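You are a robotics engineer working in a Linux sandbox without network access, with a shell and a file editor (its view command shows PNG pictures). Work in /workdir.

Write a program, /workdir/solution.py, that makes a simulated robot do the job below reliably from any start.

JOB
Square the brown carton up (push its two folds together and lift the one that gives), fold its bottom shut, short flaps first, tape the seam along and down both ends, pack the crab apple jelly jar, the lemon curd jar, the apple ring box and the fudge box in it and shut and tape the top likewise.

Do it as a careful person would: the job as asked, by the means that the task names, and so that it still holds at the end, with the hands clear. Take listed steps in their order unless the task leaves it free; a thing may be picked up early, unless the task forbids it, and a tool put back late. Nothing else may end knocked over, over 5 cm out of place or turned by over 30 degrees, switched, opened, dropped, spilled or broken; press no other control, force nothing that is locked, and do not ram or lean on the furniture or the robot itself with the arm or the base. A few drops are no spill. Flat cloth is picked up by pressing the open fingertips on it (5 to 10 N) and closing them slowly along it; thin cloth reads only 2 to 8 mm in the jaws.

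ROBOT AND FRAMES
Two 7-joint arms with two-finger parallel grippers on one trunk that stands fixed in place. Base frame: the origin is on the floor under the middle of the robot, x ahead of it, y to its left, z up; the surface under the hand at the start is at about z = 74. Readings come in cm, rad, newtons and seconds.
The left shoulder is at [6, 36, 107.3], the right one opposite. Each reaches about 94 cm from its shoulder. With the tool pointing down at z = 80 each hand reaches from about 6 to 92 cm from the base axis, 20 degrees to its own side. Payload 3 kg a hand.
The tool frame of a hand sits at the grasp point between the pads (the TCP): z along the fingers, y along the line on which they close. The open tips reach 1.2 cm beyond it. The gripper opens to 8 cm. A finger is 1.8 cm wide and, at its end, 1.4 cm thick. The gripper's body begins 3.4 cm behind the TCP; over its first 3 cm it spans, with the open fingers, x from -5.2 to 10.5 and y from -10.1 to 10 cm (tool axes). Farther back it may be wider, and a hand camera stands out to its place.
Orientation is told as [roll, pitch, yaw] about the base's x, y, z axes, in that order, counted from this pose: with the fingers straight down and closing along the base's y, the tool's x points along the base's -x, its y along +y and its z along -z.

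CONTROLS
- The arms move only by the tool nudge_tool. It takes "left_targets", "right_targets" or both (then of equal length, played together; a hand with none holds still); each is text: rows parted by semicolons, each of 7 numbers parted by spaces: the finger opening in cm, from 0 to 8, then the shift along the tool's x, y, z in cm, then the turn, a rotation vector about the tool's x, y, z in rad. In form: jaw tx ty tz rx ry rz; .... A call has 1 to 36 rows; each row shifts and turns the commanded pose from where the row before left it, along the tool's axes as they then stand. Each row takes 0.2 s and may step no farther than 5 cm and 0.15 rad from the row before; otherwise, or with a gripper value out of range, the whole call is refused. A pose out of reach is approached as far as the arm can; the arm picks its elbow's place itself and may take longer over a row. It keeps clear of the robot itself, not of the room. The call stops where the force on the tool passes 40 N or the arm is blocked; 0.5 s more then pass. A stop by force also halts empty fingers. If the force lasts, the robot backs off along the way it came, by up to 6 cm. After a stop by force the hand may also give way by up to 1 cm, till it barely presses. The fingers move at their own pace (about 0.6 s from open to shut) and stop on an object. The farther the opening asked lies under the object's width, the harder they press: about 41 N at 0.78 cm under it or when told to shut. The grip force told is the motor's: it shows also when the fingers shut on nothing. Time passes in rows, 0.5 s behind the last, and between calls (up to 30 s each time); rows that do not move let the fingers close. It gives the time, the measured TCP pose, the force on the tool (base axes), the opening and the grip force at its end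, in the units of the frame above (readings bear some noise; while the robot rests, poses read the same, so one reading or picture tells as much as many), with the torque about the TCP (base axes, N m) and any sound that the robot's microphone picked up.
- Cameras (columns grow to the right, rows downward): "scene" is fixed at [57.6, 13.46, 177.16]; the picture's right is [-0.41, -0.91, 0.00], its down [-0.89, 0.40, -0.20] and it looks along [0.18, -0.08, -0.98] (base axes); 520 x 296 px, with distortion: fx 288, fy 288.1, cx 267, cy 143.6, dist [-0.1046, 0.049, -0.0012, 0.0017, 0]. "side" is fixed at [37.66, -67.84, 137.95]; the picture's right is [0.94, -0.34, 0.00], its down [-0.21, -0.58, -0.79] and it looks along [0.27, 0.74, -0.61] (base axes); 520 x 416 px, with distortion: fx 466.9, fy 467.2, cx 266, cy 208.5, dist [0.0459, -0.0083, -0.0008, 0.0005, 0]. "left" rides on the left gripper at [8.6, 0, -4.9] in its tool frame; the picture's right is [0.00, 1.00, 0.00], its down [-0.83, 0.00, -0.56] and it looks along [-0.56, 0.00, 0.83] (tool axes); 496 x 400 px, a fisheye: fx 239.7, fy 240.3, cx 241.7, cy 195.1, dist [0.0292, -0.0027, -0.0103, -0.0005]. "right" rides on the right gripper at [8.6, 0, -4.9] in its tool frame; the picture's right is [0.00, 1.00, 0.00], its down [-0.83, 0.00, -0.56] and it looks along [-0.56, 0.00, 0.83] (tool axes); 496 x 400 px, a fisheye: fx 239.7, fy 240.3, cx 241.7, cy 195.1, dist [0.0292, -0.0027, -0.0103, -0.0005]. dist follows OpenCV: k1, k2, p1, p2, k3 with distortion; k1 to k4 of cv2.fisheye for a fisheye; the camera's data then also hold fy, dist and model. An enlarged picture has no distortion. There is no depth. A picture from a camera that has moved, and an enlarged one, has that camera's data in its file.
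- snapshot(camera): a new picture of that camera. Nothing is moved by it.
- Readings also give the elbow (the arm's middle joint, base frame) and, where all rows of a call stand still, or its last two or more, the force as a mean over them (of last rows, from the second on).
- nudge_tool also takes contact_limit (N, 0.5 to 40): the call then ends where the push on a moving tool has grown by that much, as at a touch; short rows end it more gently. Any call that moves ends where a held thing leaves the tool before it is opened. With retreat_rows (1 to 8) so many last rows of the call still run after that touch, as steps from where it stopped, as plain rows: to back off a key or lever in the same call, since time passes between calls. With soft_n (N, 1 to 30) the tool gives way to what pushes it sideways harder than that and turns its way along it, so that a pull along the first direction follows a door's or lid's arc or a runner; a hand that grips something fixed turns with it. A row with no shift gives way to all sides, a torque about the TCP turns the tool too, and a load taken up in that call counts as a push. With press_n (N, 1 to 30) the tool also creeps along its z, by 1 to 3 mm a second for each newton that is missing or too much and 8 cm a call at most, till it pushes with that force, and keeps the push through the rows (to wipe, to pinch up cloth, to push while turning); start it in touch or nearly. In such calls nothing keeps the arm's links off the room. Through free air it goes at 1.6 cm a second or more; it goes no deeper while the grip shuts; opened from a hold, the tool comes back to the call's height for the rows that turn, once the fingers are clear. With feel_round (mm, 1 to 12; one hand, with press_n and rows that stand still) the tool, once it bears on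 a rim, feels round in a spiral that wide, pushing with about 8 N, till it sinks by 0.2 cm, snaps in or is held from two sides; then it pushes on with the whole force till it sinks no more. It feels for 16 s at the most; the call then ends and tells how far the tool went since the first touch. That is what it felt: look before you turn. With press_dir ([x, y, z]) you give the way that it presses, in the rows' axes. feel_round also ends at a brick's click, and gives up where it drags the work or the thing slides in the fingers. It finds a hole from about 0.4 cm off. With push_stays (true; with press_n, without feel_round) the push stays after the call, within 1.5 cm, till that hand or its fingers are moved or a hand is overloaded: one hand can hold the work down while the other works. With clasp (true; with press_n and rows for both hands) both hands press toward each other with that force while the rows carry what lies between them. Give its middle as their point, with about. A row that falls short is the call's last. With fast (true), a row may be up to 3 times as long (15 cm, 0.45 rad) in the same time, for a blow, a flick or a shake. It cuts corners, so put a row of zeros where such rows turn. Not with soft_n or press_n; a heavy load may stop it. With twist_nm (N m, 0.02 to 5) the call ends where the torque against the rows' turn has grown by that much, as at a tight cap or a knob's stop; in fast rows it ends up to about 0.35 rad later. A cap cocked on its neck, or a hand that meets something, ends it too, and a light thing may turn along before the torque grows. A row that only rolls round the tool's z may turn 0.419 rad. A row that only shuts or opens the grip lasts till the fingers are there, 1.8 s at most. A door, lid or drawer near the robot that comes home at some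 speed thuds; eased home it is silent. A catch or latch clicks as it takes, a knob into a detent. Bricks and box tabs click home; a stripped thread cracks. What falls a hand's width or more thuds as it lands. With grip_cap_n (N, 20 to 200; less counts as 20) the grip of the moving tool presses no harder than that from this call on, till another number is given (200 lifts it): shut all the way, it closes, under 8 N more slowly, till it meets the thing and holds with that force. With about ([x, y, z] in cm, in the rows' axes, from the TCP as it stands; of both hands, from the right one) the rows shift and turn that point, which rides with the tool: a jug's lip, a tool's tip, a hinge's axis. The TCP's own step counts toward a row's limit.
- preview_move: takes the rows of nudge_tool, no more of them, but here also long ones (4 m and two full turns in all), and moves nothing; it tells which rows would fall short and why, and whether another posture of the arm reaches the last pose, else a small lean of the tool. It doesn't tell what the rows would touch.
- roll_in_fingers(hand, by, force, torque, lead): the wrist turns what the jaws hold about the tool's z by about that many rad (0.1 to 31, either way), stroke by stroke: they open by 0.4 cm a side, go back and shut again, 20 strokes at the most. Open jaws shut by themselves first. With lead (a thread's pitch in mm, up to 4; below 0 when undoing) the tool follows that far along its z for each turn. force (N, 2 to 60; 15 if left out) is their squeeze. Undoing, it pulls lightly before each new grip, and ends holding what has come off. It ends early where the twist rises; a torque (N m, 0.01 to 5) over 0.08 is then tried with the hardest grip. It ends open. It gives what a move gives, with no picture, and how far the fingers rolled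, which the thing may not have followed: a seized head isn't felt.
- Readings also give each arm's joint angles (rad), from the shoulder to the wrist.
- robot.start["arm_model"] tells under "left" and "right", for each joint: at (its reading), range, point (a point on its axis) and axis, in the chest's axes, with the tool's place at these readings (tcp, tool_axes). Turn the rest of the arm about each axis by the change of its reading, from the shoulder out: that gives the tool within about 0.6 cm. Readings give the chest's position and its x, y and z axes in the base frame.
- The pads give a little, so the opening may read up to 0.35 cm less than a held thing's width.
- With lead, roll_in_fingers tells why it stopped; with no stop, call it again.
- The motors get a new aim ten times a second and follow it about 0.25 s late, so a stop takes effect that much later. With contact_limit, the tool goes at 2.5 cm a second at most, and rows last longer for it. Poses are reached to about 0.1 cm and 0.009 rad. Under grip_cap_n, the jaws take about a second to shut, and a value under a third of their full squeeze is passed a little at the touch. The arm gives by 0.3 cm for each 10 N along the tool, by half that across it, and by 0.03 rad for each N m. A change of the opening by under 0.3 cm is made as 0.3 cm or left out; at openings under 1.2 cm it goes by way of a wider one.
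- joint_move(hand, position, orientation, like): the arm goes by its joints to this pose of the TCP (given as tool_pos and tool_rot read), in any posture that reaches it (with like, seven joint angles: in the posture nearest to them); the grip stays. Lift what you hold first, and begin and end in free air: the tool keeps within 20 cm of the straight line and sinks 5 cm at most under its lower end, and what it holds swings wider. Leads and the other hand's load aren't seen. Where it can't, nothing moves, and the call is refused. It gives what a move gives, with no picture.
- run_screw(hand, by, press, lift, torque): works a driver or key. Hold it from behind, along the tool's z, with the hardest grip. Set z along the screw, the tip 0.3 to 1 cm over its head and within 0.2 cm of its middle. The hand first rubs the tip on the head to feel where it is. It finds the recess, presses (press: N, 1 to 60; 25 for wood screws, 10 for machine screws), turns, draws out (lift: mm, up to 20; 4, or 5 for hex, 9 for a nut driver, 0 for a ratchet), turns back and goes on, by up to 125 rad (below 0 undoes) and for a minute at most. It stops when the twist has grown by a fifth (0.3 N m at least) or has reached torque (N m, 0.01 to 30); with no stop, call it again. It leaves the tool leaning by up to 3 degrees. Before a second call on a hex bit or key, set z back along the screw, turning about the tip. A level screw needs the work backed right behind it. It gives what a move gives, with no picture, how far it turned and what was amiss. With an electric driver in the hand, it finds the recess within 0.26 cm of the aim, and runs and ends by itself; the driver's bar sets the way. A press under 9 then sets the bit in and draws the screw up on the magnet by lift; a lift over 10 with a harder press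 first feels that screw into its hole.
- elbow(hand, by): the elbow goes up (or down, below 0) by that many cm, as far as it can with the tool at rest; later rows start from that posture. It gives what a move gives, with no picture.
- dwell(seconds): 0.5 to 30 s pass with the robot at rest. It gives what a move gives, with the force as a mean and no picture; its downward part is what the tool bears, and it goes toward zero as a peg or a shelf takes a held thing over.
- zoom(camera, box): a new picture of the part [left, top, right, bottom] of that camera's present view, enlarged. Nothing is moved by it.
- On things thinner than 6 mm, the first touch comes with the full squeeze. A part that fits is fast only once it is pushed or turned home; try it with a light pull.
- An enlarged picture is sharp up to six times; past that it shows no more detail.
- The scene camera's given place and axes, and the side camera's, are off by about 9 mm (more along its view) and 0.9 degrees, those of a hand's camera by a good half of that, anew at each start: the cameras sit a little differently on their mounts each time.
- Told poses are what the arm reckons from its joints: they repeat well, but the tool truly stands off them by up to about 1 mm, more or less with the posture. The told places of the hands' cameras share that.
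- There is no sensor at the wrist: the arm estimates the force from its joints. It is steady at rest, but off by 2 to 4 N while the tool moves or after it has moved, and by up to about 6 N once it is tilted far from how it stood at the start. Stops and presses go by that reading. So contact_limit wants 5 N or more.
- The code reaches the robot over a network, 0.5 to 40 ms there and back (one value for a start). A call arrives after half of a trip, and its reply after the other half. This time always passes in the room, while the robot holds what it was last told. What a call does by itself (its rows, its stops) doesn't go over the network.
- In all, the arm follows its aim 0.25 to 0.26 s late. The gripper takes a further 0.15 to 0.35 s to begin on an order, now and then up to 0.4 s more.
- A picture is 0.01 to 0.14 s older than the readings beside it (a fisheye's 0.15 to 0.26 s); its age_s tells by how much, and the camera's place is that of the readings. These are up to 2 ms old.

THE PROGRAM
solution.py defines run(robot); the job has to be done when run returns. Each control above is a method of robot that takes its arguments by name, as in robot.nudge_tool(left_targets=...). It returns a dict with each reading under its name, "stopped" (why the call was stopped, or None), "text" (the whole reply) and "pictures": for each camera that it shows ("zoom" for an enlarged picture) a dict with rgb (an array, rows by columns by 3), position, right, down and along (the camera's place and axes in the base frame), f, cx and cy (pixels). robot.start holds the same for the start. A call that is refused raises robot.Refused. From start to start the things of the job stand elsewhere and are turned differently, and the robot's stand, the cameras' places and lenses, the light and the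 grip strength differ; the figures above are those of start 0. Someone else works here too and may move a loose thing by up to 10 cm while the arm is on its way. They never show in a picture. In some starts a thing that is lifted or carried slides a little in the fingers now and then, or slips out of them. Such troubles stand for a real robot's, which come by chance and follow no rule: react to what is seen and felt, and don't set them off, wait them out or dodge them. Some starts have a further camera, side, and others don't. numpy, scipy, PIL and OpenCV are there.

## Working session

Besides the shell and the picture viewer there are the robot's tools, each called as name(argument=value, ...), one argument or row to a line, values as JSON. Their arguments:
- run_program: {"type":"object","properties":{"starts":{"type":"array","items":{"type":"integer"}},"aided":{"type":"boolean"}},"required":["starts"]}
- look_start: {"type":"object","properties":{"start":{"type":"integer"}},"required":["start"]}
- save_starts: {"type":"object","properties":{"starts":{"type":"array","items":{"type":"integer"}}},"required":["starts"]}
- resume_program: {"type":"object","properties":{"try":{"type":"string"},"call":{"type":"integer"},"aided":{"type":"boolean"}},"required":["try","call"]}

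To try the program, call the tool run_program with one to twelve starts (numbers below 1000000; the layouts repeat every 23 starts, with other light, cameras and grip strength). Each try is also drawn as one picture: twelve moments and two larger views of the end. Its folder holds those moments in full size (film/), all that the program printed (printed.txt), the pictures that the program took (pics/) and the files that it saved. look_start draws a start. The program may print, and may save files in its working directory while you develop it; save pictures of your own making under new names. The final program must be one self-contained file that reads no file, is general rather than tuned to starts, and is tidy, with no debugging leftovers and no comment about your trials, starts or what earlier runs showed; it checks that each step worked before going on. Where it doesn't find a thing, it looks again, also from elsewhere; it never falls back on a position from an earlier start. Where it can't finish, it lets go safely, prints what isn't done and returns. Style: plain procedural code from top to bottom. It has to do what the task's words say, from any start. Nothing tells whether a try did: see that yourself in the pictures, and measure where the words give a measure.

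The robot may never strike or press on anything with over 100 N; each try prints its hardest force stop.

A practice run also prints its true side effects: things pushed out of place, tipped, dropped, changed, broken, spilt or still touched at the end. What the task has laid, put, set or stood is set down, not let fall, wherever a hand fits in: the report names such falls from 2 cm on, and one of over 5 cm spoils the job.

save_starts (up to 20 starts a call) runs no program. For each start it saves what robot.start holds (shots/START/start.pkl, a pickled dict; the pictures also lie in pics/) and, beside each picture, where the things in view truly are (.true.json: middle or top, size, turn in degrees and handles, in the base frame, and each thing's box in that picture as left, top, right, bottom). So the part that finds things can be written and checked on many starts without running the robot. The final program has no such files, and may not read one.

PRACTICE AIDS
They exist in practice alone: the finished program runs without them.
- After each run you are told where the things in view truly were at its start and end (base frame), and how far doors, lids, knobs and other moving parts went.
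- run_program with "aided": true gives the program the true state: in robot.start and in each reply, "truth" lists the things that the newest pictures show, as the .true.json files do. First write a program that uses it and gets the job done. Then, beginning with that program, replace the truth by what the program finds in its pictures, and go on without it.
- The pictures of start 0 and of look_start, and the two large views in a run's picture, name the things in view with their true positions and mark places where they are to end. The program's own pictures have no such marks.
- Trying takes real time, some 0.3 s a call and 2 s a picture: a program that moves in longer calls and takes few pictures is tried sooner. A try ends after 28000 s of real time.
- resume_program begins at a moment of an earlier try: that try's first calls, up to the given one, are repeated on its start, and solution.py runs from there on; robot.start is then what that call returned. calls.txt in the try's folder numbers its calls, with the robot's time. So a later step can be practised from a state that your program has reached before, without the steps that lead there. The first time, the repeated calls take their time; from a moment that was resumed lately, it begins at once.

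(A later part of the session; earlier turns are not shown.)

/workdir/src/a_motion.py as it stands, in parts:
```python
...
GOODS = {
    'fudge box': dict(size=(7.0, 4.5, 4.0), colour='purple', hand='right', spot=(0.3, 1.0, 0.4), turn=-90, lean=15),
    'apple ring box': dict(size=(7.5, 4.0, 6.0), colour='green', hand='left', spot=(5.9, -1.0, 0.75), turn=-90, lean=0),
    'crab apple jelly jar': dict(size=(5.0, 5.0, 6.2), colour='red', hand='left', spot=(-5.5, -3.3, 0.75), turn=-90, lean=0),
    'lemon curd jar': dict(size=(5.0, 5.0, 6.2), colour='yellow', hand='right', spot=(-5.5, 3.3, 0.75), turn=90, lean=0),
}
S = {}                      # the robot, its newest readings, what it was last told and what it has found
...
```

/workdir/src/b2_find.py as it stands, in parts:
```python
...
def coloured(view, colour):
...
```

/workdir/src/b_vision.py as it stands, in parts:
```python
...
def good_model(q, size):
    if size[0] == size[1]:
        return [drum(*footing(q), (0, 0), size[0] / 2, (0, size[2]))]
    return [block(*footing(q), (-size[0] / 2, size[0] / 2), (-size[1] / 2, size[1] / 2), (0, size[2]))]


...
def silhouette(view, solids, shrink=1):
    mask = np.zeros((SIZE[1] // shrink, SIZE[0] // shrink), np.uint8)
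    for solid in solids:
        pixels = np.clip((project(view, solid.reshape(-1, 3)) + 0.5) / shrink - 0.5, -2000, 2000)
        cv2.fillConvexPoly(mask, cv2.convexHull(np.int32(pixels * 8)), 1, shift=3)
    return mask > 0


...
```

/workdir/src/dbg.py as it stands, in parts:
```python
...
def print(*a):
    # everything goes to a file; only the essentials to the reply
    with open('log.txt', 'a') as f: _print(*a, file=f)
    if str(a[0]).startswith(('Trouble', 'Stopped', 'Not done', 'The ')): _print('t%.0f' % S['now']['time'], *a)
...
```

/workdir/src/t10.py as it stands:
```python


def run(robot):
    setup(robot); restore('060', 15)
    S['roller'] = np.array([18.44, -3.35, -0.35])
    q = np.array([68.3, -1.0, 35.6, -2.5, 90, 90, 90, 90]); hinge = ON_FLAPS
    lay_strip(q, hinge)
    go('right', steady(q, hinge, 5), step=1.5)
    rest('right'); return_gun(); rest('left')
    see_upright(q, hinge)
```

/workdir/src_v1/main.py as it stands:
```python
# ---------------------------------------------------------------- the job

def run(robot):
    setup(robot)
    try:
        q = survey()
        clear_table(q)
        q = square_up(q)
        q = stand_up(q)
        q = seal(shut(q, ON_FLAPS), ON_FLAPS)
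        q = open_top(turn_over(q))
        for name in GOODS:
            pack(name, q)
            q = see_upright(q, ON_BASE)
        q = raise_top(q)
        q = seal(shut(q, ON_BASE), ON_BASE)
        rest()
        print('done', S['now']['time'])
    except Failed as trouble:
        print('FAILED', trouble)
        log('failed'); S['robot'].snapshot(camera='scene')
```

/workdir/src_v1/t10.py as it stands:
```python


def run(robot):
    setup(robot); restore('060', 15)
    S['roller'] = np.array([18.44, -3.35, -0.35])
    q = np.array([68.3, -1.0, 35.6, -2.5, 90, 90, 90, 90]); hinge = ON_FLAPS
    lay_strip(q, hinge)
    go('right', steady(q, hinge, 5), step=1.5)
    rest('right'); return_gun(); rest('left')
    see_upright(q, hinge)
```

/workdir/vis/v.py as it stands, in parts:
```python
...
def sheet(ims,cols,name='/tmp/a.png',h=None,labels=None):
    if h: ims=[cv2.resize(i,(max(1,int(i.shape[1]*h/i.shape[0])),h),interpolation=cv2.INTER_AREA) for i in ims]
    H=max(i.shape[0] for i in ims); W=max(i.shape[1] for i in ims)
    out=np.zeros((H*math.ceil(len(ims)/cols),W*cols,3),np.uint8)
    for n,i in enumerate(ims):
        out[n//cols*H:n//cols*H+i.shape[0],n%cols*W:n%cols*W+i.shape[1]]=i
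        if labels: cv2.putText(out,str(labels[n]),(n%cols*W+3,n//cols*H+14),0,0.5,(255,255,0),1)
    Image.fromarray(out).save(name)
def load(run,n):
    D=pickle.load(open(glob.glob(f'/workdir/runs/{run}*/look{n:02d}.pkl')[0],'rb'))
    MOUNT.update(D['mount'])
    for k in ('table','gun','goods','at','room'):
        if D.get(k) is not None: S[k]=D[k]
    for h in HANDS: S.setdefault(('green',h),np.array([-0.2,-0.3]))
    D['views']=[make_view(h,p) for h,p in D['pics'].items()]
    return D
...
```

```bash
cd /workdir && sed -n 330,613p src/c_steps.py; cat src/main.py; cat src/dbg.py
```

```text
    a = LONG / 2 - radius * sin(angle) + (CARD + off) * cos(angle)
    z = hinge - STEP + radius * cos(angle) + (CARD + off) * sin(angle)
    return at(end, a, -2.0, z) - r @ [-FINGER, np.interp(angle, [90, 100], [5.4, 4.0]), TIP], r


def fold_shorts(q, hinge, most):
    def hands(side, angle):
        return short_flap_pose(q, hinge, side, angle, np.interp(angle, [60, 100], [6.0, 4.3]))

    start = min(q[4], q[6])
    travel({h: short_flap_pose(q, hinge, SIDE[h], start, 6.0, 2.0) for h in HANDS}, hinge + FLAP + 5, jaw=8)
    both(hands, np.linspace(start, most, 30), step=0.7)
    wait(12)
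    log('shorts down')
    both(hands, np.arange(most, 50, -8), step=1.0)
    follow({h: [shifted(h, 2 * SIDE[h] * heading(q[2]) + 3 * UP), shifted(h, 3 * SIDE[h] * heading(q[2]) + 9 * UP)] for h in HANDS})


def long_flap_tool(place, side, lean):
    return rot(heading(place[2]), -side * lean) @ down(place[2] - side * 90)


def on_long_edge(place, hinge, side, angle, off, along):
    """The ends of the leaning fingers on a long flap's free edge, which folds it without tipping the carton."""
    r = long_flap_tool(place, side, np.interp(angle, [10, 40], [25, 35]))
    edge = at(place, along, side * (SHORT / 2 - FLAP * sin(angle) + CARD * cos(angle)), hinge + FLAP * cos(angle) + CARD * sin(angle))
    return edge + 0.2 * r[:, 0] - (TIP + off) * r[:, 2], r


def on_long_face(place, hinge, side, angle, radius, off, along, lean=35):
    r = long_flap_tool(place, side, lean)
    normal = side * heading(place[2] + 90) * cos(angle) + UP * sin(angle)
    spot = at(place, along, side * (SHORT / 2 - radius * sin(angle)), hinge + radius * cos(angle))
    return spot + (CARD + off + FINGER * abs(r[:, 0] @ normal)) * normal - TIP * r[:, 2], r


def fold_long(hand, q, hinge):
    side = SIDE[hand]
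    start, along = min(q[6 - side], 40), 2.0 if side > 0 else 0.0
    travel({hand: on_long_edge(q, hinge, side, start, 2.0, along)}, hinge + FLAP + 5, jaw=4)
    go(hand, *[on_long_edge(q, hinge, side, angle, -0.1, along) for angle in np.arange(start, 43, 2)],
       *[on_long_face(q, hinge, side, angle, np.interp(angle, [50, 90], [6.3, 4.2]), np.interp(angle, [60, 90], [0, -0.55]), along)
         for angle in range(50, 91, 4)], step=0.6)


def fold_longs(q, hinge):
    """One hand holds both short flaps down until the first long flap lies on them."""
    def hold(z):
        r = rot(heading(q[2]), 12) @ down(q[2] + 90)
        return at(q, 0, -3.1, hinge + z + FINGER * sin(12)) - TIP * r[:, 2], r

    rest()
    travel({'right': hold(5.5)}, hinge + FLAP + 5, jaw=8)
    go('right', hold(-0.15), step=0.6)
    log('held')
    fold_long('left', q, hinge)
    log('left long')
    go('right', hold(2), hold(9), step=1.5)
    fold_long('right', q, hinge)
    wait(10)
    log('right long')
    follow({h: [shifted(h, 7 * UP)] for h in HANDS}, step=1.0)


def shut(q, hinge):
    """Fold the upper flaps in, the short ones first. They spring back part of the way until they are taped."""
    for _ in tries('the flaps do not stay folded', 6):
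        if min(q[4], q[6]) < 45:
            attempt(fold_shorts, q, hinge, 120 if hinge == ON_FLAPS else 108)
            q = see_again(hinge, with_flaps(q, shorts=60), q)
        else:
            attempt(fold_longs, q, hinge)
            q = see_again(hinge, with_flaps(q, 88, 45), q)
            if min(q[5], q[7]) > 28 and min(q[4], q[6]) > 78:
                return q


def flap_root(place, hinge, long, side):
    """The middle of a flap's hinge, and the yaw in which the flap opens."""
    yaw = place[2] + (90 if long else 0) + (0 if side > 0 else 180)
    return at([*place[:2], yaw], (SHORT if long else LONG) / 2, 0, hinge if long else hinge - STEP), yaw


def inside_flap(place, long, side, angle, off=0.0):
    """A fingertip on the inner face of a flap that is opened outward by an angle."""
    root, yaw = flap_root(place, ON_BASE, long, side)
    out = heading(yaw)
    r = rot(np.cross(UP, out), np.interp(angle, [10, 70], [20, 0] if long else [0, -15] if side > 0 else [20, -15])) @ down(yaw + 180)
    normal = UP * sin(angle) - out * cos(angle)
    return root + 5.5 * (out * sin(angle) + UP * cos(angle)) + (off + FINGER * abs(r[:, 0] @ normal)) * normal - TIP * r[:, 2], r


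def splay(q, long):
    def hands(side, angle):
        return inside_flap(q, long, side, angle)

    travel({h: inside_flap(q, long, SIDE[h], 0, 1.2) for h in HANDS}, ON_BASE + FLAP + 4, jaw=4)
    both(hands, np.arange(0, 126, 5), step=0.8)
    wait(3)
    both(hands, np.arange(125, 50, -10), step=1.2)
    follow({h: [shifted(h, 7 * UP)] for h in HANDS})


def outside_flap(place, long, side, angle, off=0.0):
    """The side of the shut fingers against the edge of a flap that hangs outward, or their tip on its outer face."""
    root, yaw = flap_root(place, ON_BASE, long, side)
    out, along = heading(yaw), heading(yaw + 90)
    lean = np.interp(angle, [-35, 25], [0, 35 if long else 12])
    swing = np.interp(angle, [-50, -10], [15, 0]) * np.sign(along @ (root - shoulder('left' if side > 0 else 'right')))
    r = rot(along, lean) @ rot(out, swing) @ down(yaw + 180)
    radial, normal = UP * cos(angle) - out * sin(angle), UP * sin(angle) + out * cos(angle)
    sunk = r[:, 2] if angle + lean < 0 else -radial
    return root + FLAP * radial + CARD * normal + 1.7 * sunk + (FINGER + off) * r[:, 0] - TIP * r[:, 2], r


def raise_flaps(q, long):
    def hands(side, angle):
        return outside_flap(q, long, side, angle)

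    start, most = min(q[4 + long], q[6 + long]), 14 if long else 12
    travel({h: outside_flap(q, long, SIDE[h], start, 1.2) for h in HANDS}, ON_BASE + FLAP + 4, jaw=0)
    both(hands, np.linspace(start, most, 21), step=0.8)
    both(hands, np.linspace(most, -25, 5), step=1.2)
    follow({h: [shifted(h, 5 * UP)] for h in HANDS})


def open_top(q):
    """Bend the top flaps far out, since the hands are wider than the carton."""
    for _ in tries('the top flaps do not stay open'):
        for long in (0, 1):
            if max(q[4 + long], q[6 + long]) > -55:
                attempt(splay, q, long)
        q = see_again(ON_BASE, with_flaps(q, -71, -71), q)
        if max(q[4:]) < -55:
            return q


def raise_top(q):
    for _ in tries('the top flaps do not stay up'):
        for long in (0, 1):
            if min(q[4 + long], q[6 + long]) < -22:
                attempt(raise_flaps, q, long)
        q = see_again(ON_BASE, with_flaps(q, -11, -11), q)
        if min(q[4:]) > -22:
            return q


# ---------------------------------------------------------------- the tape

GUN_IN_HAND = np.array([[cos(GUN_TILT), 0, sin(GUN_TILT)], [0, -1, 0], [sin(GUN_TILT), 0, -cos(GUN_TILT)]])
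EDGE = 1.1                  # the carton's top edges are as good as rounded by so much
STRAIGHT, BOW = LONG / 2 + CARD - EDGE, (ROLLER + EDGE) * math.pi / 2     # the roller's way to an edge, and round it
TAIL = 5.3                  # how far the tape goes down the ends

# The handle's lean along that way. The roller is drawn over the near edge and led over the far one: pushed end-on, it jams.
LEANS = ((-14.5, -12.5, -11.2, -9.75, 2.5, 8.3, 10.6, 12.0, 13.4), (-16, -8, 12, 38, 38, -20, -20, 20, 58))
PUSHES = ((2.5, 6.0, 9.6, 10.4, 12.6, 13.6), (11, 9, 9, 4, 4, 12))


def gun_grip(lift=0.0):
    return at(S['at'][GUN], GRIP_AT[0], 0, GUN_AXIS + GRIP_AT[2] + lift), rot(UP, S['at'][GUN][2]) @ GUN_IN_HAND.T


def take_gun():
    for _ in tries('the tape gun is not where it was seen', 5):
        travel({'left': gun_grip(20)}, 26, jaw=6)
        locate(GUN, look('left'))
        if math.dist(gun_grip(20)[0], pose('left')[0]) < 3:
            break
    go('left', gun_grip(6))
    approach({'left': [gun_grip()]})
    go('left', jaw=0, grip_cap_n=200)
    if abs(gap('left') - HANDLE) > 0.25:
        go('left', jaw=6)
        raise Failed('the handle is not between the fingers')
    S['put_back']['left'] = gun_grip()
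    go('left', gun_grip(2), gun_grip(16), step=1.5)
    S['roller'] = ROLLER_AT - GRIP_AT
    look('left')


def gun_pose(place, roller, lean, push):
    """The hand's pose with the roller at a point and the handle leaning ahead, set off so that the roller pushes with a force."""
    ahead = heading(place[2])
    x, y = -UP * cos(lean) - ahead * sin(lean), UP * sin(lean) - ahead * cos(lean)
    gun = np.column_stack([x, y, np.cross(x, y)])
    arm, r = gun @ S['roller'], gun @ GUN_IN_HAND.T
    give = 0.025 * push + 0.015 * r[:, 2] * (r[:, 2] @ push) + 0.0003 * np.cross(np.cross(arm, push), arm)
    return roller - arm + give, r


def on_seam(place, hinge, s, push, off=0.0, lean=None):
    """The gun with its roller s cm along the seam from the middle, round the edges and down the ends."""
    bend = np.clip((abs(s) - STRAIGHT) / BOW, 0, 1) * 90
    normal = np.sign(s) * heading(place[2]) * sin(bend) + UP * cos(bend)
    inside = at(place, np.clip(s, -STRAIGHT, STRAIGHT), 0, hinge + CARD - 0.05 - EDGE - max(0.0, abs(s) - STRAIGHT - BOW))
    return gun_pose(place, inside + (EDGE + ROLLER + off) * normal, lean or np.interp(s, *LEANS), -push * normal)


def touch_down(q, hinge, s, lean):
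    """Lower the roller until it bears on the flaps, which tells how far it stands out of the hand."""
    free = force('left')[2]
    for off in np.arange(0.6, -1.3, -0.15):
        go('left', on_seam(q, hinge, s, 0, off, lean))
        if force('left')[2] - free > 6:
            p, r = pose('left')
            roller = p + r @ GUN_IN_HAND @ S['roller']
            S['roller'] = S['roller'] + [(roller[2] - (TABLE + hinge + CARD - 0.05 + ROLLER)) / cos(lean), 0, 0]
            log('touch %.2f %s' % (off, S['roller']))
            return
    raise Failed('the roller does not meet the flaps')


def tack(q, hinge):
    """While one hand holds the long flaps down at the near end, a short piece of tape fixes them at the other."""
    def holder(z):
        r = rot(heading(q[2] + 90), -20) @ down(q[2])
        return at(q, -8.5, 0, hinge + z) - r @ [FINGER, 0, TIP], r

    travel({'right': holder(8)}, hinge + FLAP + 4, jaw=8)
    go('right', holder(1.5), step=0.6)
    go('right', jaw=4.5)
    go('right', holder(0.05), step=0.5)
    log('holder')
    travel({'left': on_seam(q, hinge, 3, 0, 4, 20)}, hinge + 27, step=3, turn=0.1)
    go('left', on_seam(q, hinge, 3, 0, 1.0, 20), step=1.0)
    touch_down(q, hinge, 3, 20)
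    go('left', *[on_seam(q, hinge, s, 12, lean=np.interp(s, [3, 5], [20, 35])) for s in np.arange(3.5, 7.6, 0.5)], turn=0.05)
    log('tack')
    go('left', shifted('left', 13 * UP), step=1.5)
    go('right', holder(2), holder(8), step=1.5)
    log('let go')


def lay_strip(q, hinge):
    """One strip up the near end, along the seam and down the far end, while the other hand steadies the carton."""
    def steady(off):
        return on_long_face(q, hinge, -1, 90, 1.8, off, -2.0, lean=38)

    end = STRAIGHT + BOW - EDGE + TAIL
    travel({'right': steady(4)}, hinge + 8, jaw=8)
    go('right', steady(-0.2), step=0.8)
    press('right', 13)
    log('steady')
    go('left', *[on_seam(q, hinge, s, 0, off, LEANS[1][0]) for s, off in ((-9, 5), (-12, 3), (-end, 2))], step=3, turn=0.1)
    S['heard'] = ''
    go('left', on_seam(q, hinge, -end, 11), step=0.4)
    glog('near wall', q, hinge)
    B = [-end, -13.5, -9.5, 2.5, 8.3, 11, 14, end]
    for lo, hi in zip(B, B[1:]):
        go('left', *[on_seam(q, hinge, s, np.interp(s, *PUSHES)) for s in np.linspace(lo, hi, round((hi - lo) * 2.5) + 1)[1:]], turn=0.05)
        glog('s %.1f' % hi, q, hinge)
    torn = 'snap' in S['heard']
    go('left', on_seam(q, hinge, end, 6, lean=40), turn=0.04)
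    glog('cut', q, hinge)
    go('left', shifted('left', 3 * heading(q[2])), shifted('left', 3 * heading(q[2]) + 20 * UP), step=1.5)
    go('right', steady(5), step=1.5)
    if torn:
        raise Failed('the tape tore on the way')


def tape(q, hinge):
    rest('left', swing=0.1)
    rest('right')
    take_gun()
    if min(q[5], q[7]) < 86:
        tack(q, hinge)
    else:
        travel({'left': on_seam(q, hinge, 3, 0, 4, 20)}, hinge + 27, step=3, turn=0.1)
    lay_strip(q, hinge)


def seal(q, hinge):
    for _ in tries('the tape does not run along the seam and down both ends', 4):
        whole = attempt(tape, q, hinge)
        rest('right')
        put_back('left')
        rest('left')
        q = see_again(hinge, with_flaps(q, 90, 90), q)
        cover_ = tape_cover(S['views'], q, hinge); print('tape', np.int32(cover_ * 100))
        if whole and min(q[4:]) > 83 and cover_.min() > 0.3:
            return q
        if min(q[5], q[7]) < 28:
            q = shut(q, hinge)


# ---------------------------------------------------------------- the job

def run(robot):
    setup(robot)
    to_do = ['square the carton up', 'fold its bottom shut', 'tape its bottom', *('pack the ' + name for name in GOODS),
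             'fold its top shut', 'tape its top']
    try:
        q = survey()
        clear_table(q)
        q = square_up(q)
        to_do.pop(0)
        q = shut(stand_up(q), ON_FLAPS)
        to_do.pop(0)
        q = seal(q, ON_FLAPS)
        to_do.pop(0)
        q = open_top(turn_over(q))
        for name in GOODS:
            q = pack(name, q)
            to_do.pop(0)
        q = shut(raise_top(q), ON_BASE)
        to_do.pop(0)
        seal(q, ON_BASE)
        to_do.pop(0)
    except Failed as trouble:
        print('Stopped: %s.' % trouble)
        back_off()
        for hand in HANDS:
            attempt(put_back, hand)
    attempt(rest)
    print('Not done: %s.' % ', '.join(to_do) if to_do else 'The carton is packed and taped.')
# ---- development only
import pickle, time as _time
from PIL import Image
TRUE = {}
_print = print
def print(*a):
    # everything goes to a file; only the essentials to the reply
    with open('log.txt', 'a') as f: _print(*a, file=f)
    if str(a[0]).startswith(('Trouble', 'Stopped', 'Not done', 'The ')): _print('t%.0f' % S['now']['time'], *a)
def _note_truth(r):
    return {t['name'].replace('brown carton ', ''): t for t in r.get('truth', [])}
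_n = [0]
_look = look
def look(*hands):
    real = S['robot']; R = {}
    class Spy:
        Refused = real.Refused
        def dwell(s, **k): return real.dwell(**k)
        def snapshot(s, camera): R[camera] = real.snapshot(camera=camera); return R[camera]
    S['robot'] = Spy()
    try: views = _look(*hands)
    finally: S['robot'] = real
    TRUE.clear()
    for r in R.values(): TRUE.update(_note_truth(r))
    _n[0] += 1
    S['dump'] = dict(pics={h: dict(r['pictures'][h]) for h, r in R.items()}, truth=TRUE, poses={h: pose(h) for h in HANDS}, time=S['now']['time'],
                     mount={h: m.copy() for h, m in MOUNT.items()}, table=S.get('table'), at=S['at'], room=S.get('room'))
    dump()
    return views
def dump(**more):
    S['dump'].update(more); pickle.dump(S['dump'], open('look%02d.pkl' % _n[0], 'wb'))
_said = [0]
_call = call
_new = ['']
def call(control, **k):
    r = _call(control, **k); _new[0] += ' '.join(l for l in r['text'].split('\n') if 'heard' in l).replace('heard: ', ' ')
    if r['stopped']: print('  stopped t%.0f' % r['time'], r['stopped'])
    return r
def heard():
    h = _new[0]; _new[0] = ''
    return h
def log(tag):
    print(tag, 't%.0f' % S['now']['time'], *['%s F%s d%s g%.2f' % (h[0], np.round(force(h)).astype(int).tolist(), np.round(pose(h)[0] - S['cmd'][h][0], 2).tolist(), gap(h)) for h in HANDS], heard())
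def true_lying(T):
    if 'back wall' in T and ('left wall' in T or 'right wall' in T):
        w = T.get('left wall') or T['right wall']
        yaw = 90 + wrap(bearing(T['back wall']['axis']), 180)
        th = 180 - T['back wall']['now']
        c = np.array(T['back wall']['centre']) + SHORT / 2 * cos(th) * heading(yaw)
        return np.array([c[0], c[1], yaw, th])
def true_upright(T, guess, hinge):
    e = 'bottom' if hinge > 12 else 'top'
    N = ['%s %s flap' % (k, e) for k in ('left', 'right', 'front', 'back')]
    if not all(n in T for n in N[2:]): return None
    f, b = T[N[2]], T[N[3]]
    c = (np.array(f['pivot']) + b['pivot']) / 2
    yaw = guess[2] + wrap(bearing(f['axis']) - guess[2], 180)
    d = np.array(f['pivot']) - c
    q = np.array([c[0], c[1], yaw, wrap(bearing(d) - yaw - 90, 180), *guess[4:]], float)
    for n in N:
        if n in T:
            k = int(round((bearing(np.array(T[n]['pivot']) - c) - yaw) / 90)) % 4
            q[4 + k] = T[n]['now']
    return q
_see, _locate, _calibrate, _find_carton, _is_packed = see, locate, calibrate, find_carton, is_packed
def _compare(tag, q, t, extra='', **more):
    dump(kind=tag, true=t, found=q, **more)
    print('look %d t%.0f' % (_n[0], S['now']['time']), tag, np.round(q, 1).tolist(), 'err', None if t is None else np.round(q - t, 1).tolist(), extra, heard())
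_merits = []
def find_carton(*a):
    q, m = _find_carton(*a); _merits.append(round(float(m), 2)); return q, m
def see(*guesses):
    _merits.clear()
    try: q, hinge = _see(*guesses)
    except Failed: print('merits', _merits); raise
    _compare('upright' if hinge else 'lying', q, true_upright(TRUE, q, hinge) if hinge else true_lying(TRUE), str(_merits), guess=guesses[0][0], hinge=hinge)
    return q, hinge
def locate(name, views):
    q = _locate(name, views); g = TRUE.get('red tape gun' if name == GUN else name)
    t = g and (np.array([*g['handles'][0][:2], g['yaw']]) if name == GUN else np.array([*g['centre'][:2], q[2] + wrap(g['yaw'] - q[2], 180) * ('box' in name)]))
    _compare('gun' if name == GUN else name, q, t, 'tilt %s' % g['tilt'] if g and g.get('tilt') else ''); return q
def calibrate(views):
    q, found = _calibrate(views)
    print('mount', [np.round(m, 2).tolist() for m in MOUNT.values()], 'merit %.2f' % found, 'table', np.array(S['table']))
    _compare('flat', q, true_lying(TRUE)); return q, found


def restore(run, n):
    import glob
    D = pickle.load(open(glob.glob('/workdir/runs/%s*/look%02d.pkl' % (run, n))[0], 'rb'))
    MOUNT.update(D['mount']); S.update({k: D[k] for k in ('table', 'at', 'room')})
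    S['jaw'] = {h: 0.0 if S['now'][h + '_grip_force'] > 10 else min(8.0, round(gap(h), 1)) for h in HANDS}
    for h in HANDS: S.setdefault(('green', h), np.array([-0.2, -0.3]))
    return D
def gun_state(q=None, hinge=0):
    g = _note_truth(S['robot'].snapshot(camera='left')).get('red tape gun')
    if not g: return ''
    p, r = pose('left'); G = r @ GUN_IN_HAND
    H = G.T @ (np.array(g['handles'][0]) - p) + GRIP_AT; C = G.T @ (np.array(g['centre']) - p) + GRIP_AT
    d = C - H
    twist, tilt = bearing(d) - 10.8, math.degrees(math.asin(d[2] / np.linalg.norm(d)))
    out = 'H%s twist %.1f tilt %.1f' % (np.round(H, 1).tolist(), twist, tilt)
    if q is not None:
        R = rot(UP, twist) @ rot([0, 1, 0], -tilt)
        w = p + G @ (C + R @ (ROLLER_AT - [9.39, 1.79, 0]) - GRIP_AT) - at(q, 0, 0, hinge)
        out += ' roller %.2f %.2f %.2f' % (w @ heading(q[2]), w @ heading(q[2] + 90), w[2])
    return out
def glog(tag, q, hinge):
    f = force('left')
    (p, r), (pc, rc) = pose('left'), S['cmd']['left']
    w = Rot.from_matrix(r @ rc.T).as_rotvec() / 0.0003; B = np.array([heading(q[2]), heading(q[2] + 90), UP])
    print(tag, 'F', np.round(B @ f).astype(int).tolist(), 'd', np.round(B @ (p - pc), 2).tolist(), 'M', np.round(B @ w).astype(int).tolist(), 'g%.2f' % gap('left'), gun_state(q, hinge) if GUN_STATE else '', heard())
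GUN_STATE = False
```

```bash
cd /workdir && cat vis/v.py; cat vis/t10.py; cat vis/t11.py; cat src/mk.sh; cat runs/065_start101/log.txt | tail -30; ls runs/065_start101
```

```text
import sys, pickle, json, glob, time
src=''.join(open('/workdir/src/'+f).read() for f in ('a_motion.py','b_vision.py'))
import os
for f in ('b2_find.py','c_steps.py'):
    if os.path.exists('/workdir/src/'+f): src+=open('/workdir/src/'+f).read()
exec(compile(src,'sol','exec'))
from PIL import Image
np.set_printoptions(precision=2,suppress=True,linewidth=170)
def shot(s):
    st=pickle.load(open(f'/workdir/shots/{s}/start.pkl','rb'))
    T={}
    for f in glob.glob(f'/workdir/shots/{s}/pics/*.true.json'):
        for t in json.load(open(f))['things']: T[t['name'].replace('brown carton ','')]=t
    for h in HANDS: MOUNT[h][:]=0
    return [make_view(h,st['pictures'][h]) for h in HANDS],T
def flat_truth(T):
    if 'back wall' in T and 'left wall' in T:
        b,l=np.array(T['back wall']['centre']),np.array(T['left wall']['centre'])
        yaw=bearing(l-b); return np.array([*((b+l)/2-1.5*heading(yaw))[:2],yaw,2.0])
def draw(view,solids,k=2,crop=True,col=(0,255,255)):
    im=cv2.resize(np.clip(view['rgb'],0,255).astype(np.uint8),None,fx=k,fy=k,interpolation=cv2.INTER_CUBIC)
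    if not solids: return im
    c=np.vstack([s.reshape(-1,3) for s in solids]); a,b,t=edge_points(view,solids)
    px=(project(view,c[a]*(1-t)+c[b]*t)+0.5)*k-0.5
    for p in px: cv2.circle(im,tuple(np.int32(p*8)),5,col,-1,cv2.LINE_AA,3)
    if crop and len(px):
        lo=np.maximum(px.min(0)-25,0).astype(int); hi=(px.max(0)+25).astype(int); im=im[lo[1]:hi[1],lo[0]:hi[0]]
    return im
def sheet(ims,cols,name='/tmp/a.png',h=None,labels=None):
    if h: ims=[cv2.resize(i,(max(1,int(i.shape[1]*h/i.shape[0])),h),interpolation=cv2.INTER_AREA) for i in ims]
    H=max(i.shape[0] for i in ims); W=max(i.shape[1] for i in ims)
    out=np.zeros((H*math.ceil(len(ims)/cols),W*cols,3),np.uint8)
    for n,i in enumerate(ims):
        out[n//cols*H:n//cols*H+i.shape[0],n%cols*W:n%cols*W+i.shape[1]]=i
        if labels: cv2.putText(out,str(labels[n]),(n%cols*W+3,n//cols*H+14),0,0.5,(255,255,0),1)
    Image.fromarray(out).save(name)
def load(run,n):
    D=pickle.load(open(glob.glob(f'/workdir/runs/{run}*/look{n:02d}.pkl')[0],'rb'))
    MOUNT.update(D['mount'])
    for k in ('table','gun','goods','at','room'):
        if D.get(k) is not None: S[k]=D[k]
    for h in HANDS: S.setdefault(('green',h),np.array([-0.2,-0.3]))
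    D['views']=[make_view(h,p) for h,p in D['pics'].items()]
    return D
def crop(view,solids,k=2,m=10):
    px=project(view,np.vstack([s.reshape(-1,3) for s in solids])); lo=np.maximum(px.min(0)-m,0).astype(int); hi=(px.max(0)+m).astype(int)
    return cv2.resize(np.clip(view['rgb'][lo[1]:hi[1],lo[0]:hi[0]],0,255).astype(np.uint8),None,fx=k,fy=k,interpolation=cv2.INTER_CUBIC)
from v import *
ims=[];lab=[]
for n in map(int,sys.argv[2:]):
    D=load(sys.argv[1],n); name=D['kind']; v=D['views'][0]
    m=good_model(D['true'],GOODS[name]['size'])
    q=find_good(name,D['views'])
    c=crop(v,m,3,30); ims.append(np.uint8(255*(c/255.)**0.65)); lab.append(f'{n} {None if q is None else np.round(q-D["true"],1)}')
    vv=dict(v); vv['rgb']=np.dstack([coloured(v,GOODS[name]['colour'])*255,coloured(v,'table')*120,silhouette(v,m)*120]).astype(np.float32)
    ims.append(crop(vv,m,3,30)); lab.append('')
sheet(ims,4,h=260,labels=lab)
from v import *
ims=[]
for n in map(int,sys.argv[2:]):
    D=load(sys.argv[1],n)
    for v in D['views']:
        c=np.clip(v['rgb'][:,100:700],0,255); ims.append(np.uint8(255*(c/255.)**0.65))
sheet(ims,3)
#!/bin/bash
cd /workdir/src; cat a_motion.py b_vision.py b2_find.py c_steps.py dbg.py "$@" > ../solution.py; python3 -m py_compile ../solution.py
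mount [[0.41, 0.37, 0.0, 0.47, 0.17, -0.59], [-0.1, -0.07, 0.42, -0.32, 0.51, -0.92]] merit 0.60 table [ 53. -65.  67.]
look 3 t11 flat [68.8, -1.4, 92.9, 2.0] err [0.0, -0.1, -0.0, 0.0]  
look 3 t11 gun [66.9, 40.4, 8.9] err None  
look 3 t11 fudge box [73.7, -23.6, 0.8] err [-0.0, -0.1, -0.2]  
look 3 t11 apple ring box [59.0, 24.1, 94.0] err [0.1, 0.1, -0.0]  
look 3 t11 crab apple jelly jar [72.9, 26.8, 0.0] err [0.2, 0.5, 0.0]  
look 3 t11 lemon curd jar [61.3, -22.3, 0.0] err [-0.2, -0.1, 0.0]  
park apple ring box [60. 61.  0.] 0.6
Trouble: the apple ring box is not to be found
Trouble: the apple ring box is not to be found
Trouble: the apple ring box is not to be found
Trouble: the apple ring box is not to be found
Trouble: the apple ring box is not to be found
Stopped: the apple ring box cannot be moved out of the way.
Not done: square the carton up, fold its bottom shut, tape its bottom, pack the fudge box, pack the apple ring box, pack the crab apple jelly jar, pack the lemon curd jar, fold its top shut, tape its top.
calls.txt
film
film.png
log.txt
look01.pkl
look02.pkl
look03.pkl
look04.pkl
look05.pkl
look06.pkl
look07.pkl
look08.pkl
look09.pkl
look10.pkl
look11.pkl
look12.pkl
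look13.pkl
look14.pkl
look15.pkl
look16.pkl
look17.pkl
look18.pkl
look19.pkl
look20.pkl
look21.pkl
look22.pkl
look23.pkl
look24.pkl
look25.pkl
look26.pkl
look27.pkl
look28.pkl
look29.pkl
look30.pkl
look31.pkl
look32.pkl
look33.pkl
look34.pkl
look35.pkl
look36.pkl
look37.pkl
look38.pkl
look39.pkl
look40.pkl
look41.pkl
look42.pkl
look43.pkl
look44.pkl
look45.pkl
look46.pkl
look47.pkl
look48.pkl
look49.pkl
look50.pkl
look51.pkl
look52.pkl
look53.pkl
pics
printed.txt
solution.py
```

```bash
cd /workdir/vis && python3 t11.py 065_start101 1 2 4 5 && echo ok
```

```text
ok
```

View /tmp/a.png

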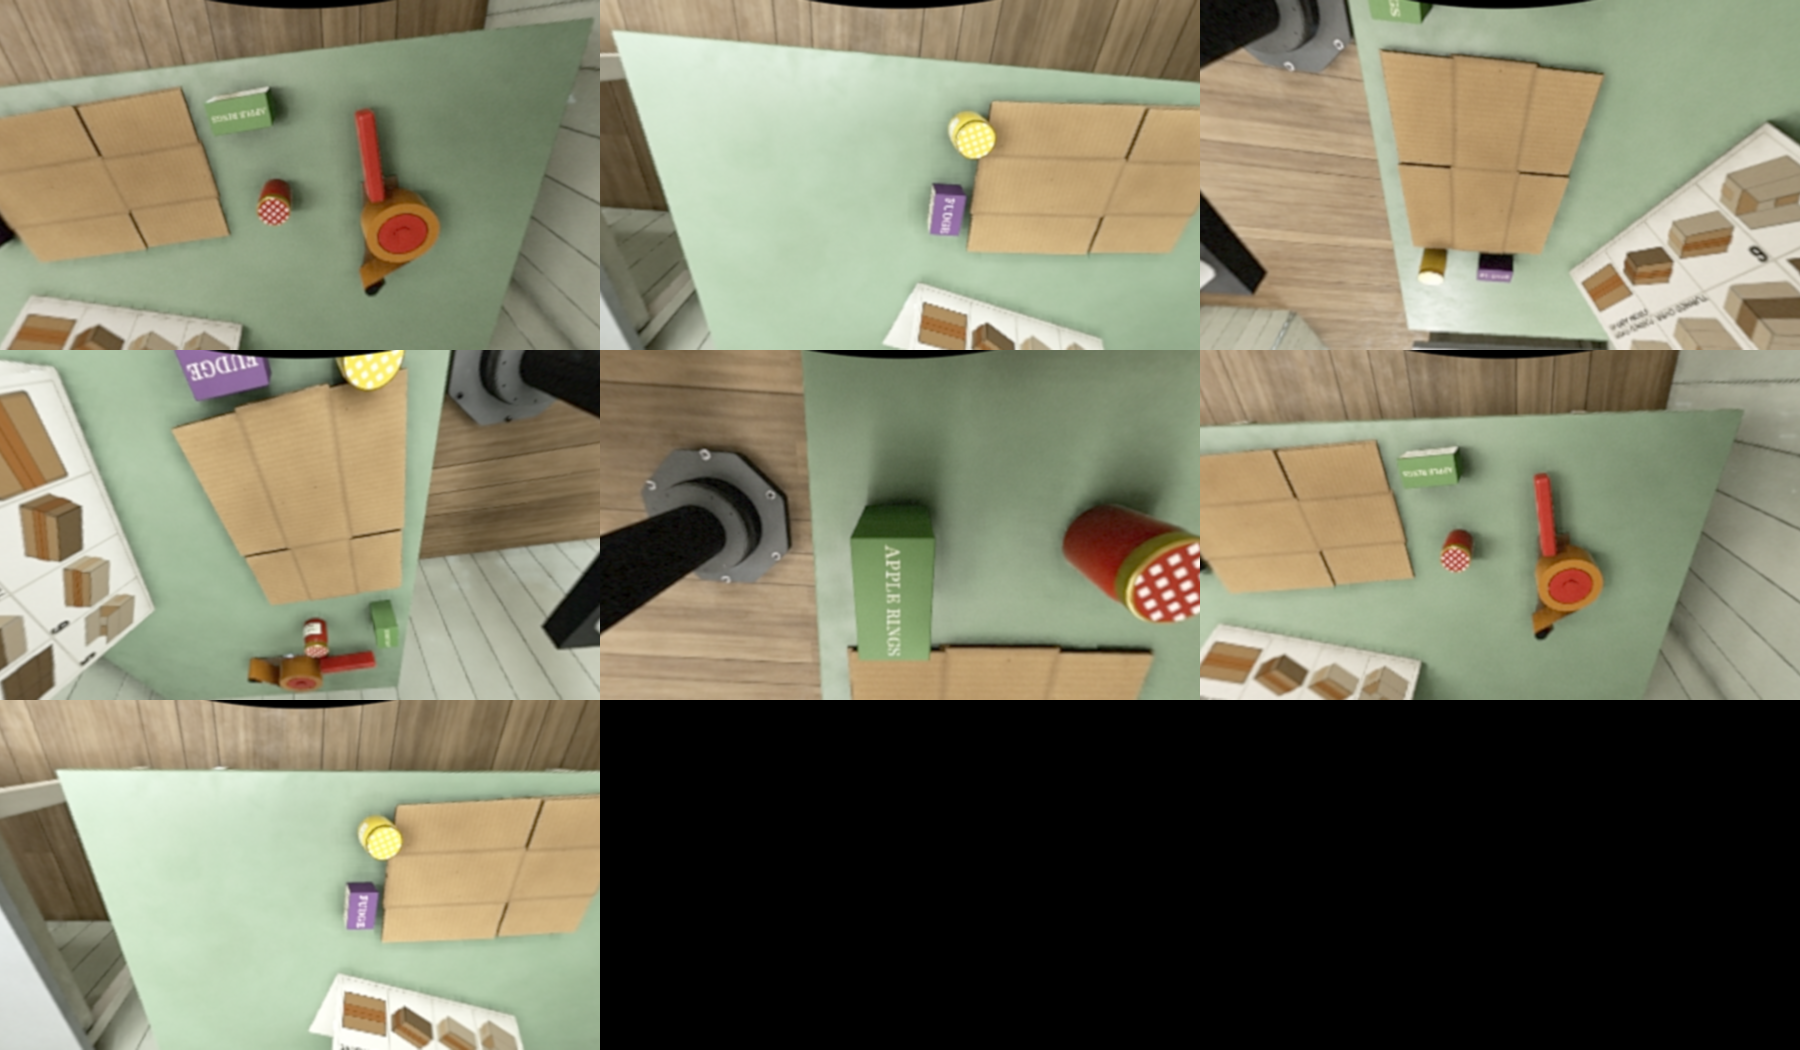

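```bash
cd /workdir/vis && cat > t12.py <<'E'
from v import *
D=load('065_start101',4); v=D['views'][0]
print(D['truth'].keys(), S['green','left'])
g=D['truth']['apple ring box']; q=np.array([*g['centre'][:2],g['yaw']]); m=good_model(q,GOODS['apple ring box']['size'])
sil=cv2.erode(np.uint8(silhouette(v,m)),np.ones((7,7)))>0
for k in ('red','blue','light'): print(k,np.percentile(v[k][sil],[2,10,30,50,70,90,98]))
tb=coloured(v,'table')&~silhouette(v,m)
for k in ('red','blue','light'): print('table',k,np.percentile(v[k][tb],[2,10,30,50,70,90,98]))
im=[np.uint8(np.clip(128+300*v[k],0,255))[...,None].repeat(3,2) for k in ('red','blue')]
im.append(np.uint8(np.dstack([coloured(v,'green')*255,coloured(v,'table')*120,silhouette(v,m)*120])))
im.append(np.uint8(np.clip(v['rgb'],0,255)))
sheet(im,2)
E
python3 t12.py
```

```text
dict_keys(['brown carton', 'crab apple jelly jar', 'inside', 'lemon curd jar', 'apple ring box', 'fudge box', 'left bottom flap', 'left wall', 'front bottom flap', 'left top flap', 'front top flap', 'red tape gun', 'right top flap', 'back top flap', 'right wall', 'back wall']) [-0.17 -0.32]
red [-0.4  -0.36 -0.16 -0.13 -0.11 -0.02  0.06]
blue [-0.8  -0.72 -0.33 -0.27 -0.23 -0.1   0.02]
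light [ 19.07  30.75 102.92 118.79 131.7  144.32 184.57]
table red [-0.03 -0.01 -0.    0.    0.01  0.03  0.08]
table blue [-0.1  -0.04 -0.01  0.    0.02  0.05  0.13]
table light [ 51.93  81.39  99.82 115.45 127.77 139.65 165.89]
```

View /tmp/a.png

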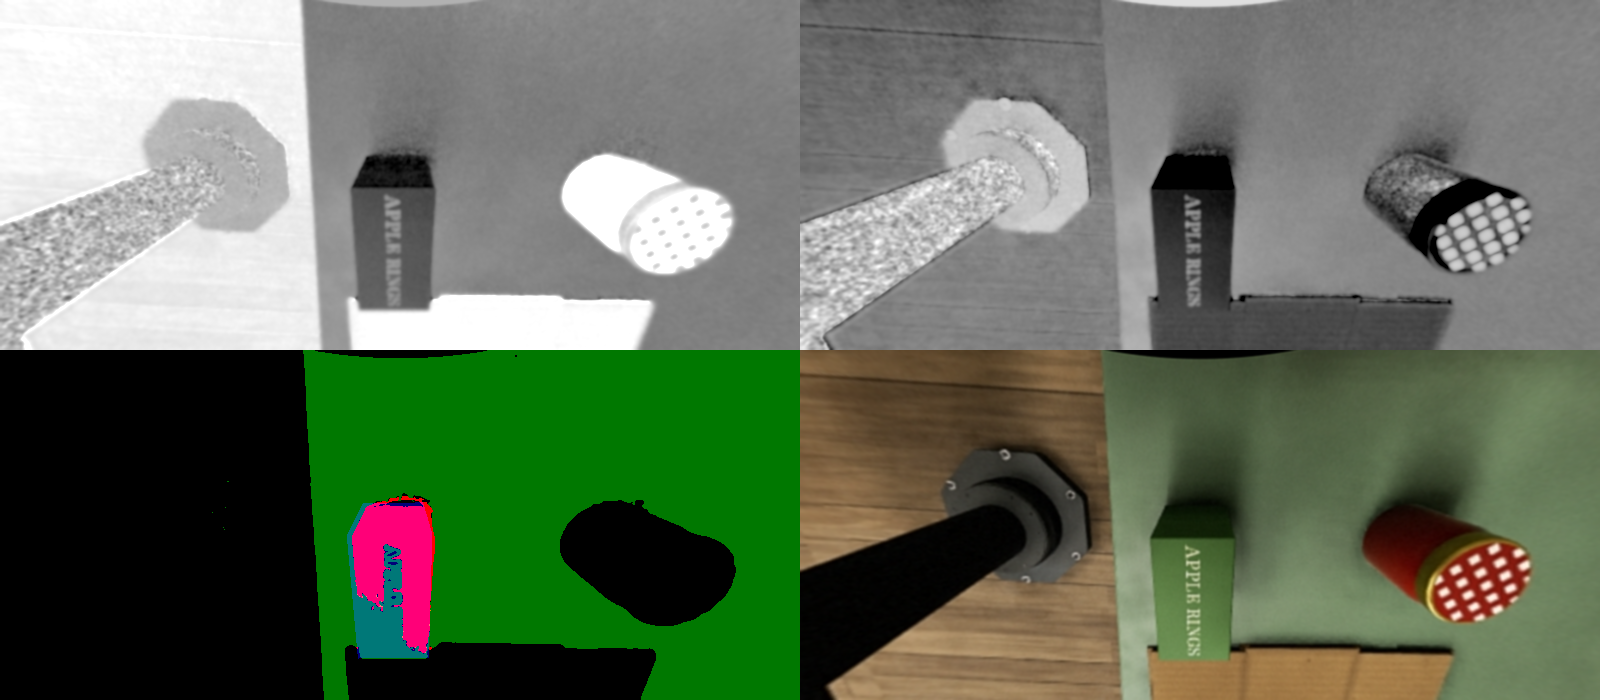

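```bash
cd /workdir && ls -d runs/*/ | wc -l; for d in runs/0[5-6]*; do n=$(ls $d/look*.pkl 2>/dev/null | wc -l); [ $n -gt 0 ] && echo -n "$d:$n "; done; echo; ls shots | tr '\n' ' '; cd vis; python3 t11.py 065_start104 1 2 3; cat ../runs/065_start104/log.txt; nproc; python3 -c "import matplotlib; print(matplotlib.__version__)"
```

```text
71
runs/056_start24:16 runs/060_start24:38 runs/063_start24:1 runs/064_start24:1 runs/065_start101:53 runs/065_start102:25 runs/065_start103:56 runs/065_start104:12 
0 1 10 11 12 13 14 15 16 17 18 19 2 20 21 22 3 4 5 6 7 8 9 mount [[-0.27, -0.21, -0.86, 0.2, -0.03, 0.25], [-0.37, -0.19, -1.08, 0.19, 0.17, 0.32]] merit 0.59 table [ 59. -67.  66.]
look 3 t11 flat [68.5, -4.2, 97.2, 2.0] err [0.1, -0.1, -0.3, 0.0]  
look 3 t11 gun [73.3, 37.6, -3.0] err [0.2, -0.1, 1.0]  
look 3 t11 fudge box [75.0, -30.4, 62.6] err [0.0, -0.1, 0.6]  
look 3 t11 apple ring box [87.5, 23.5, 12.0] err [0.2, 0.1, -1.0]  
Stopped: the crab apple jelly jar is not to be found.
Not done: square the carton up, fold its bottom shut, tape its bottom, pack the fudge box, pack the apple ring box, pack the crab apple jelly jar, pack the lemon curd jar, fold its top shut, tape its top.
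2Traceback (most recent call last):
  File "<string>", line 1, in <module>
    import matplotlib; print(matplotlib.__version__)
    ^^^^^^^^^^^^^^^^^
ModuleNotFoundError: No module named 'matplotlib'
```

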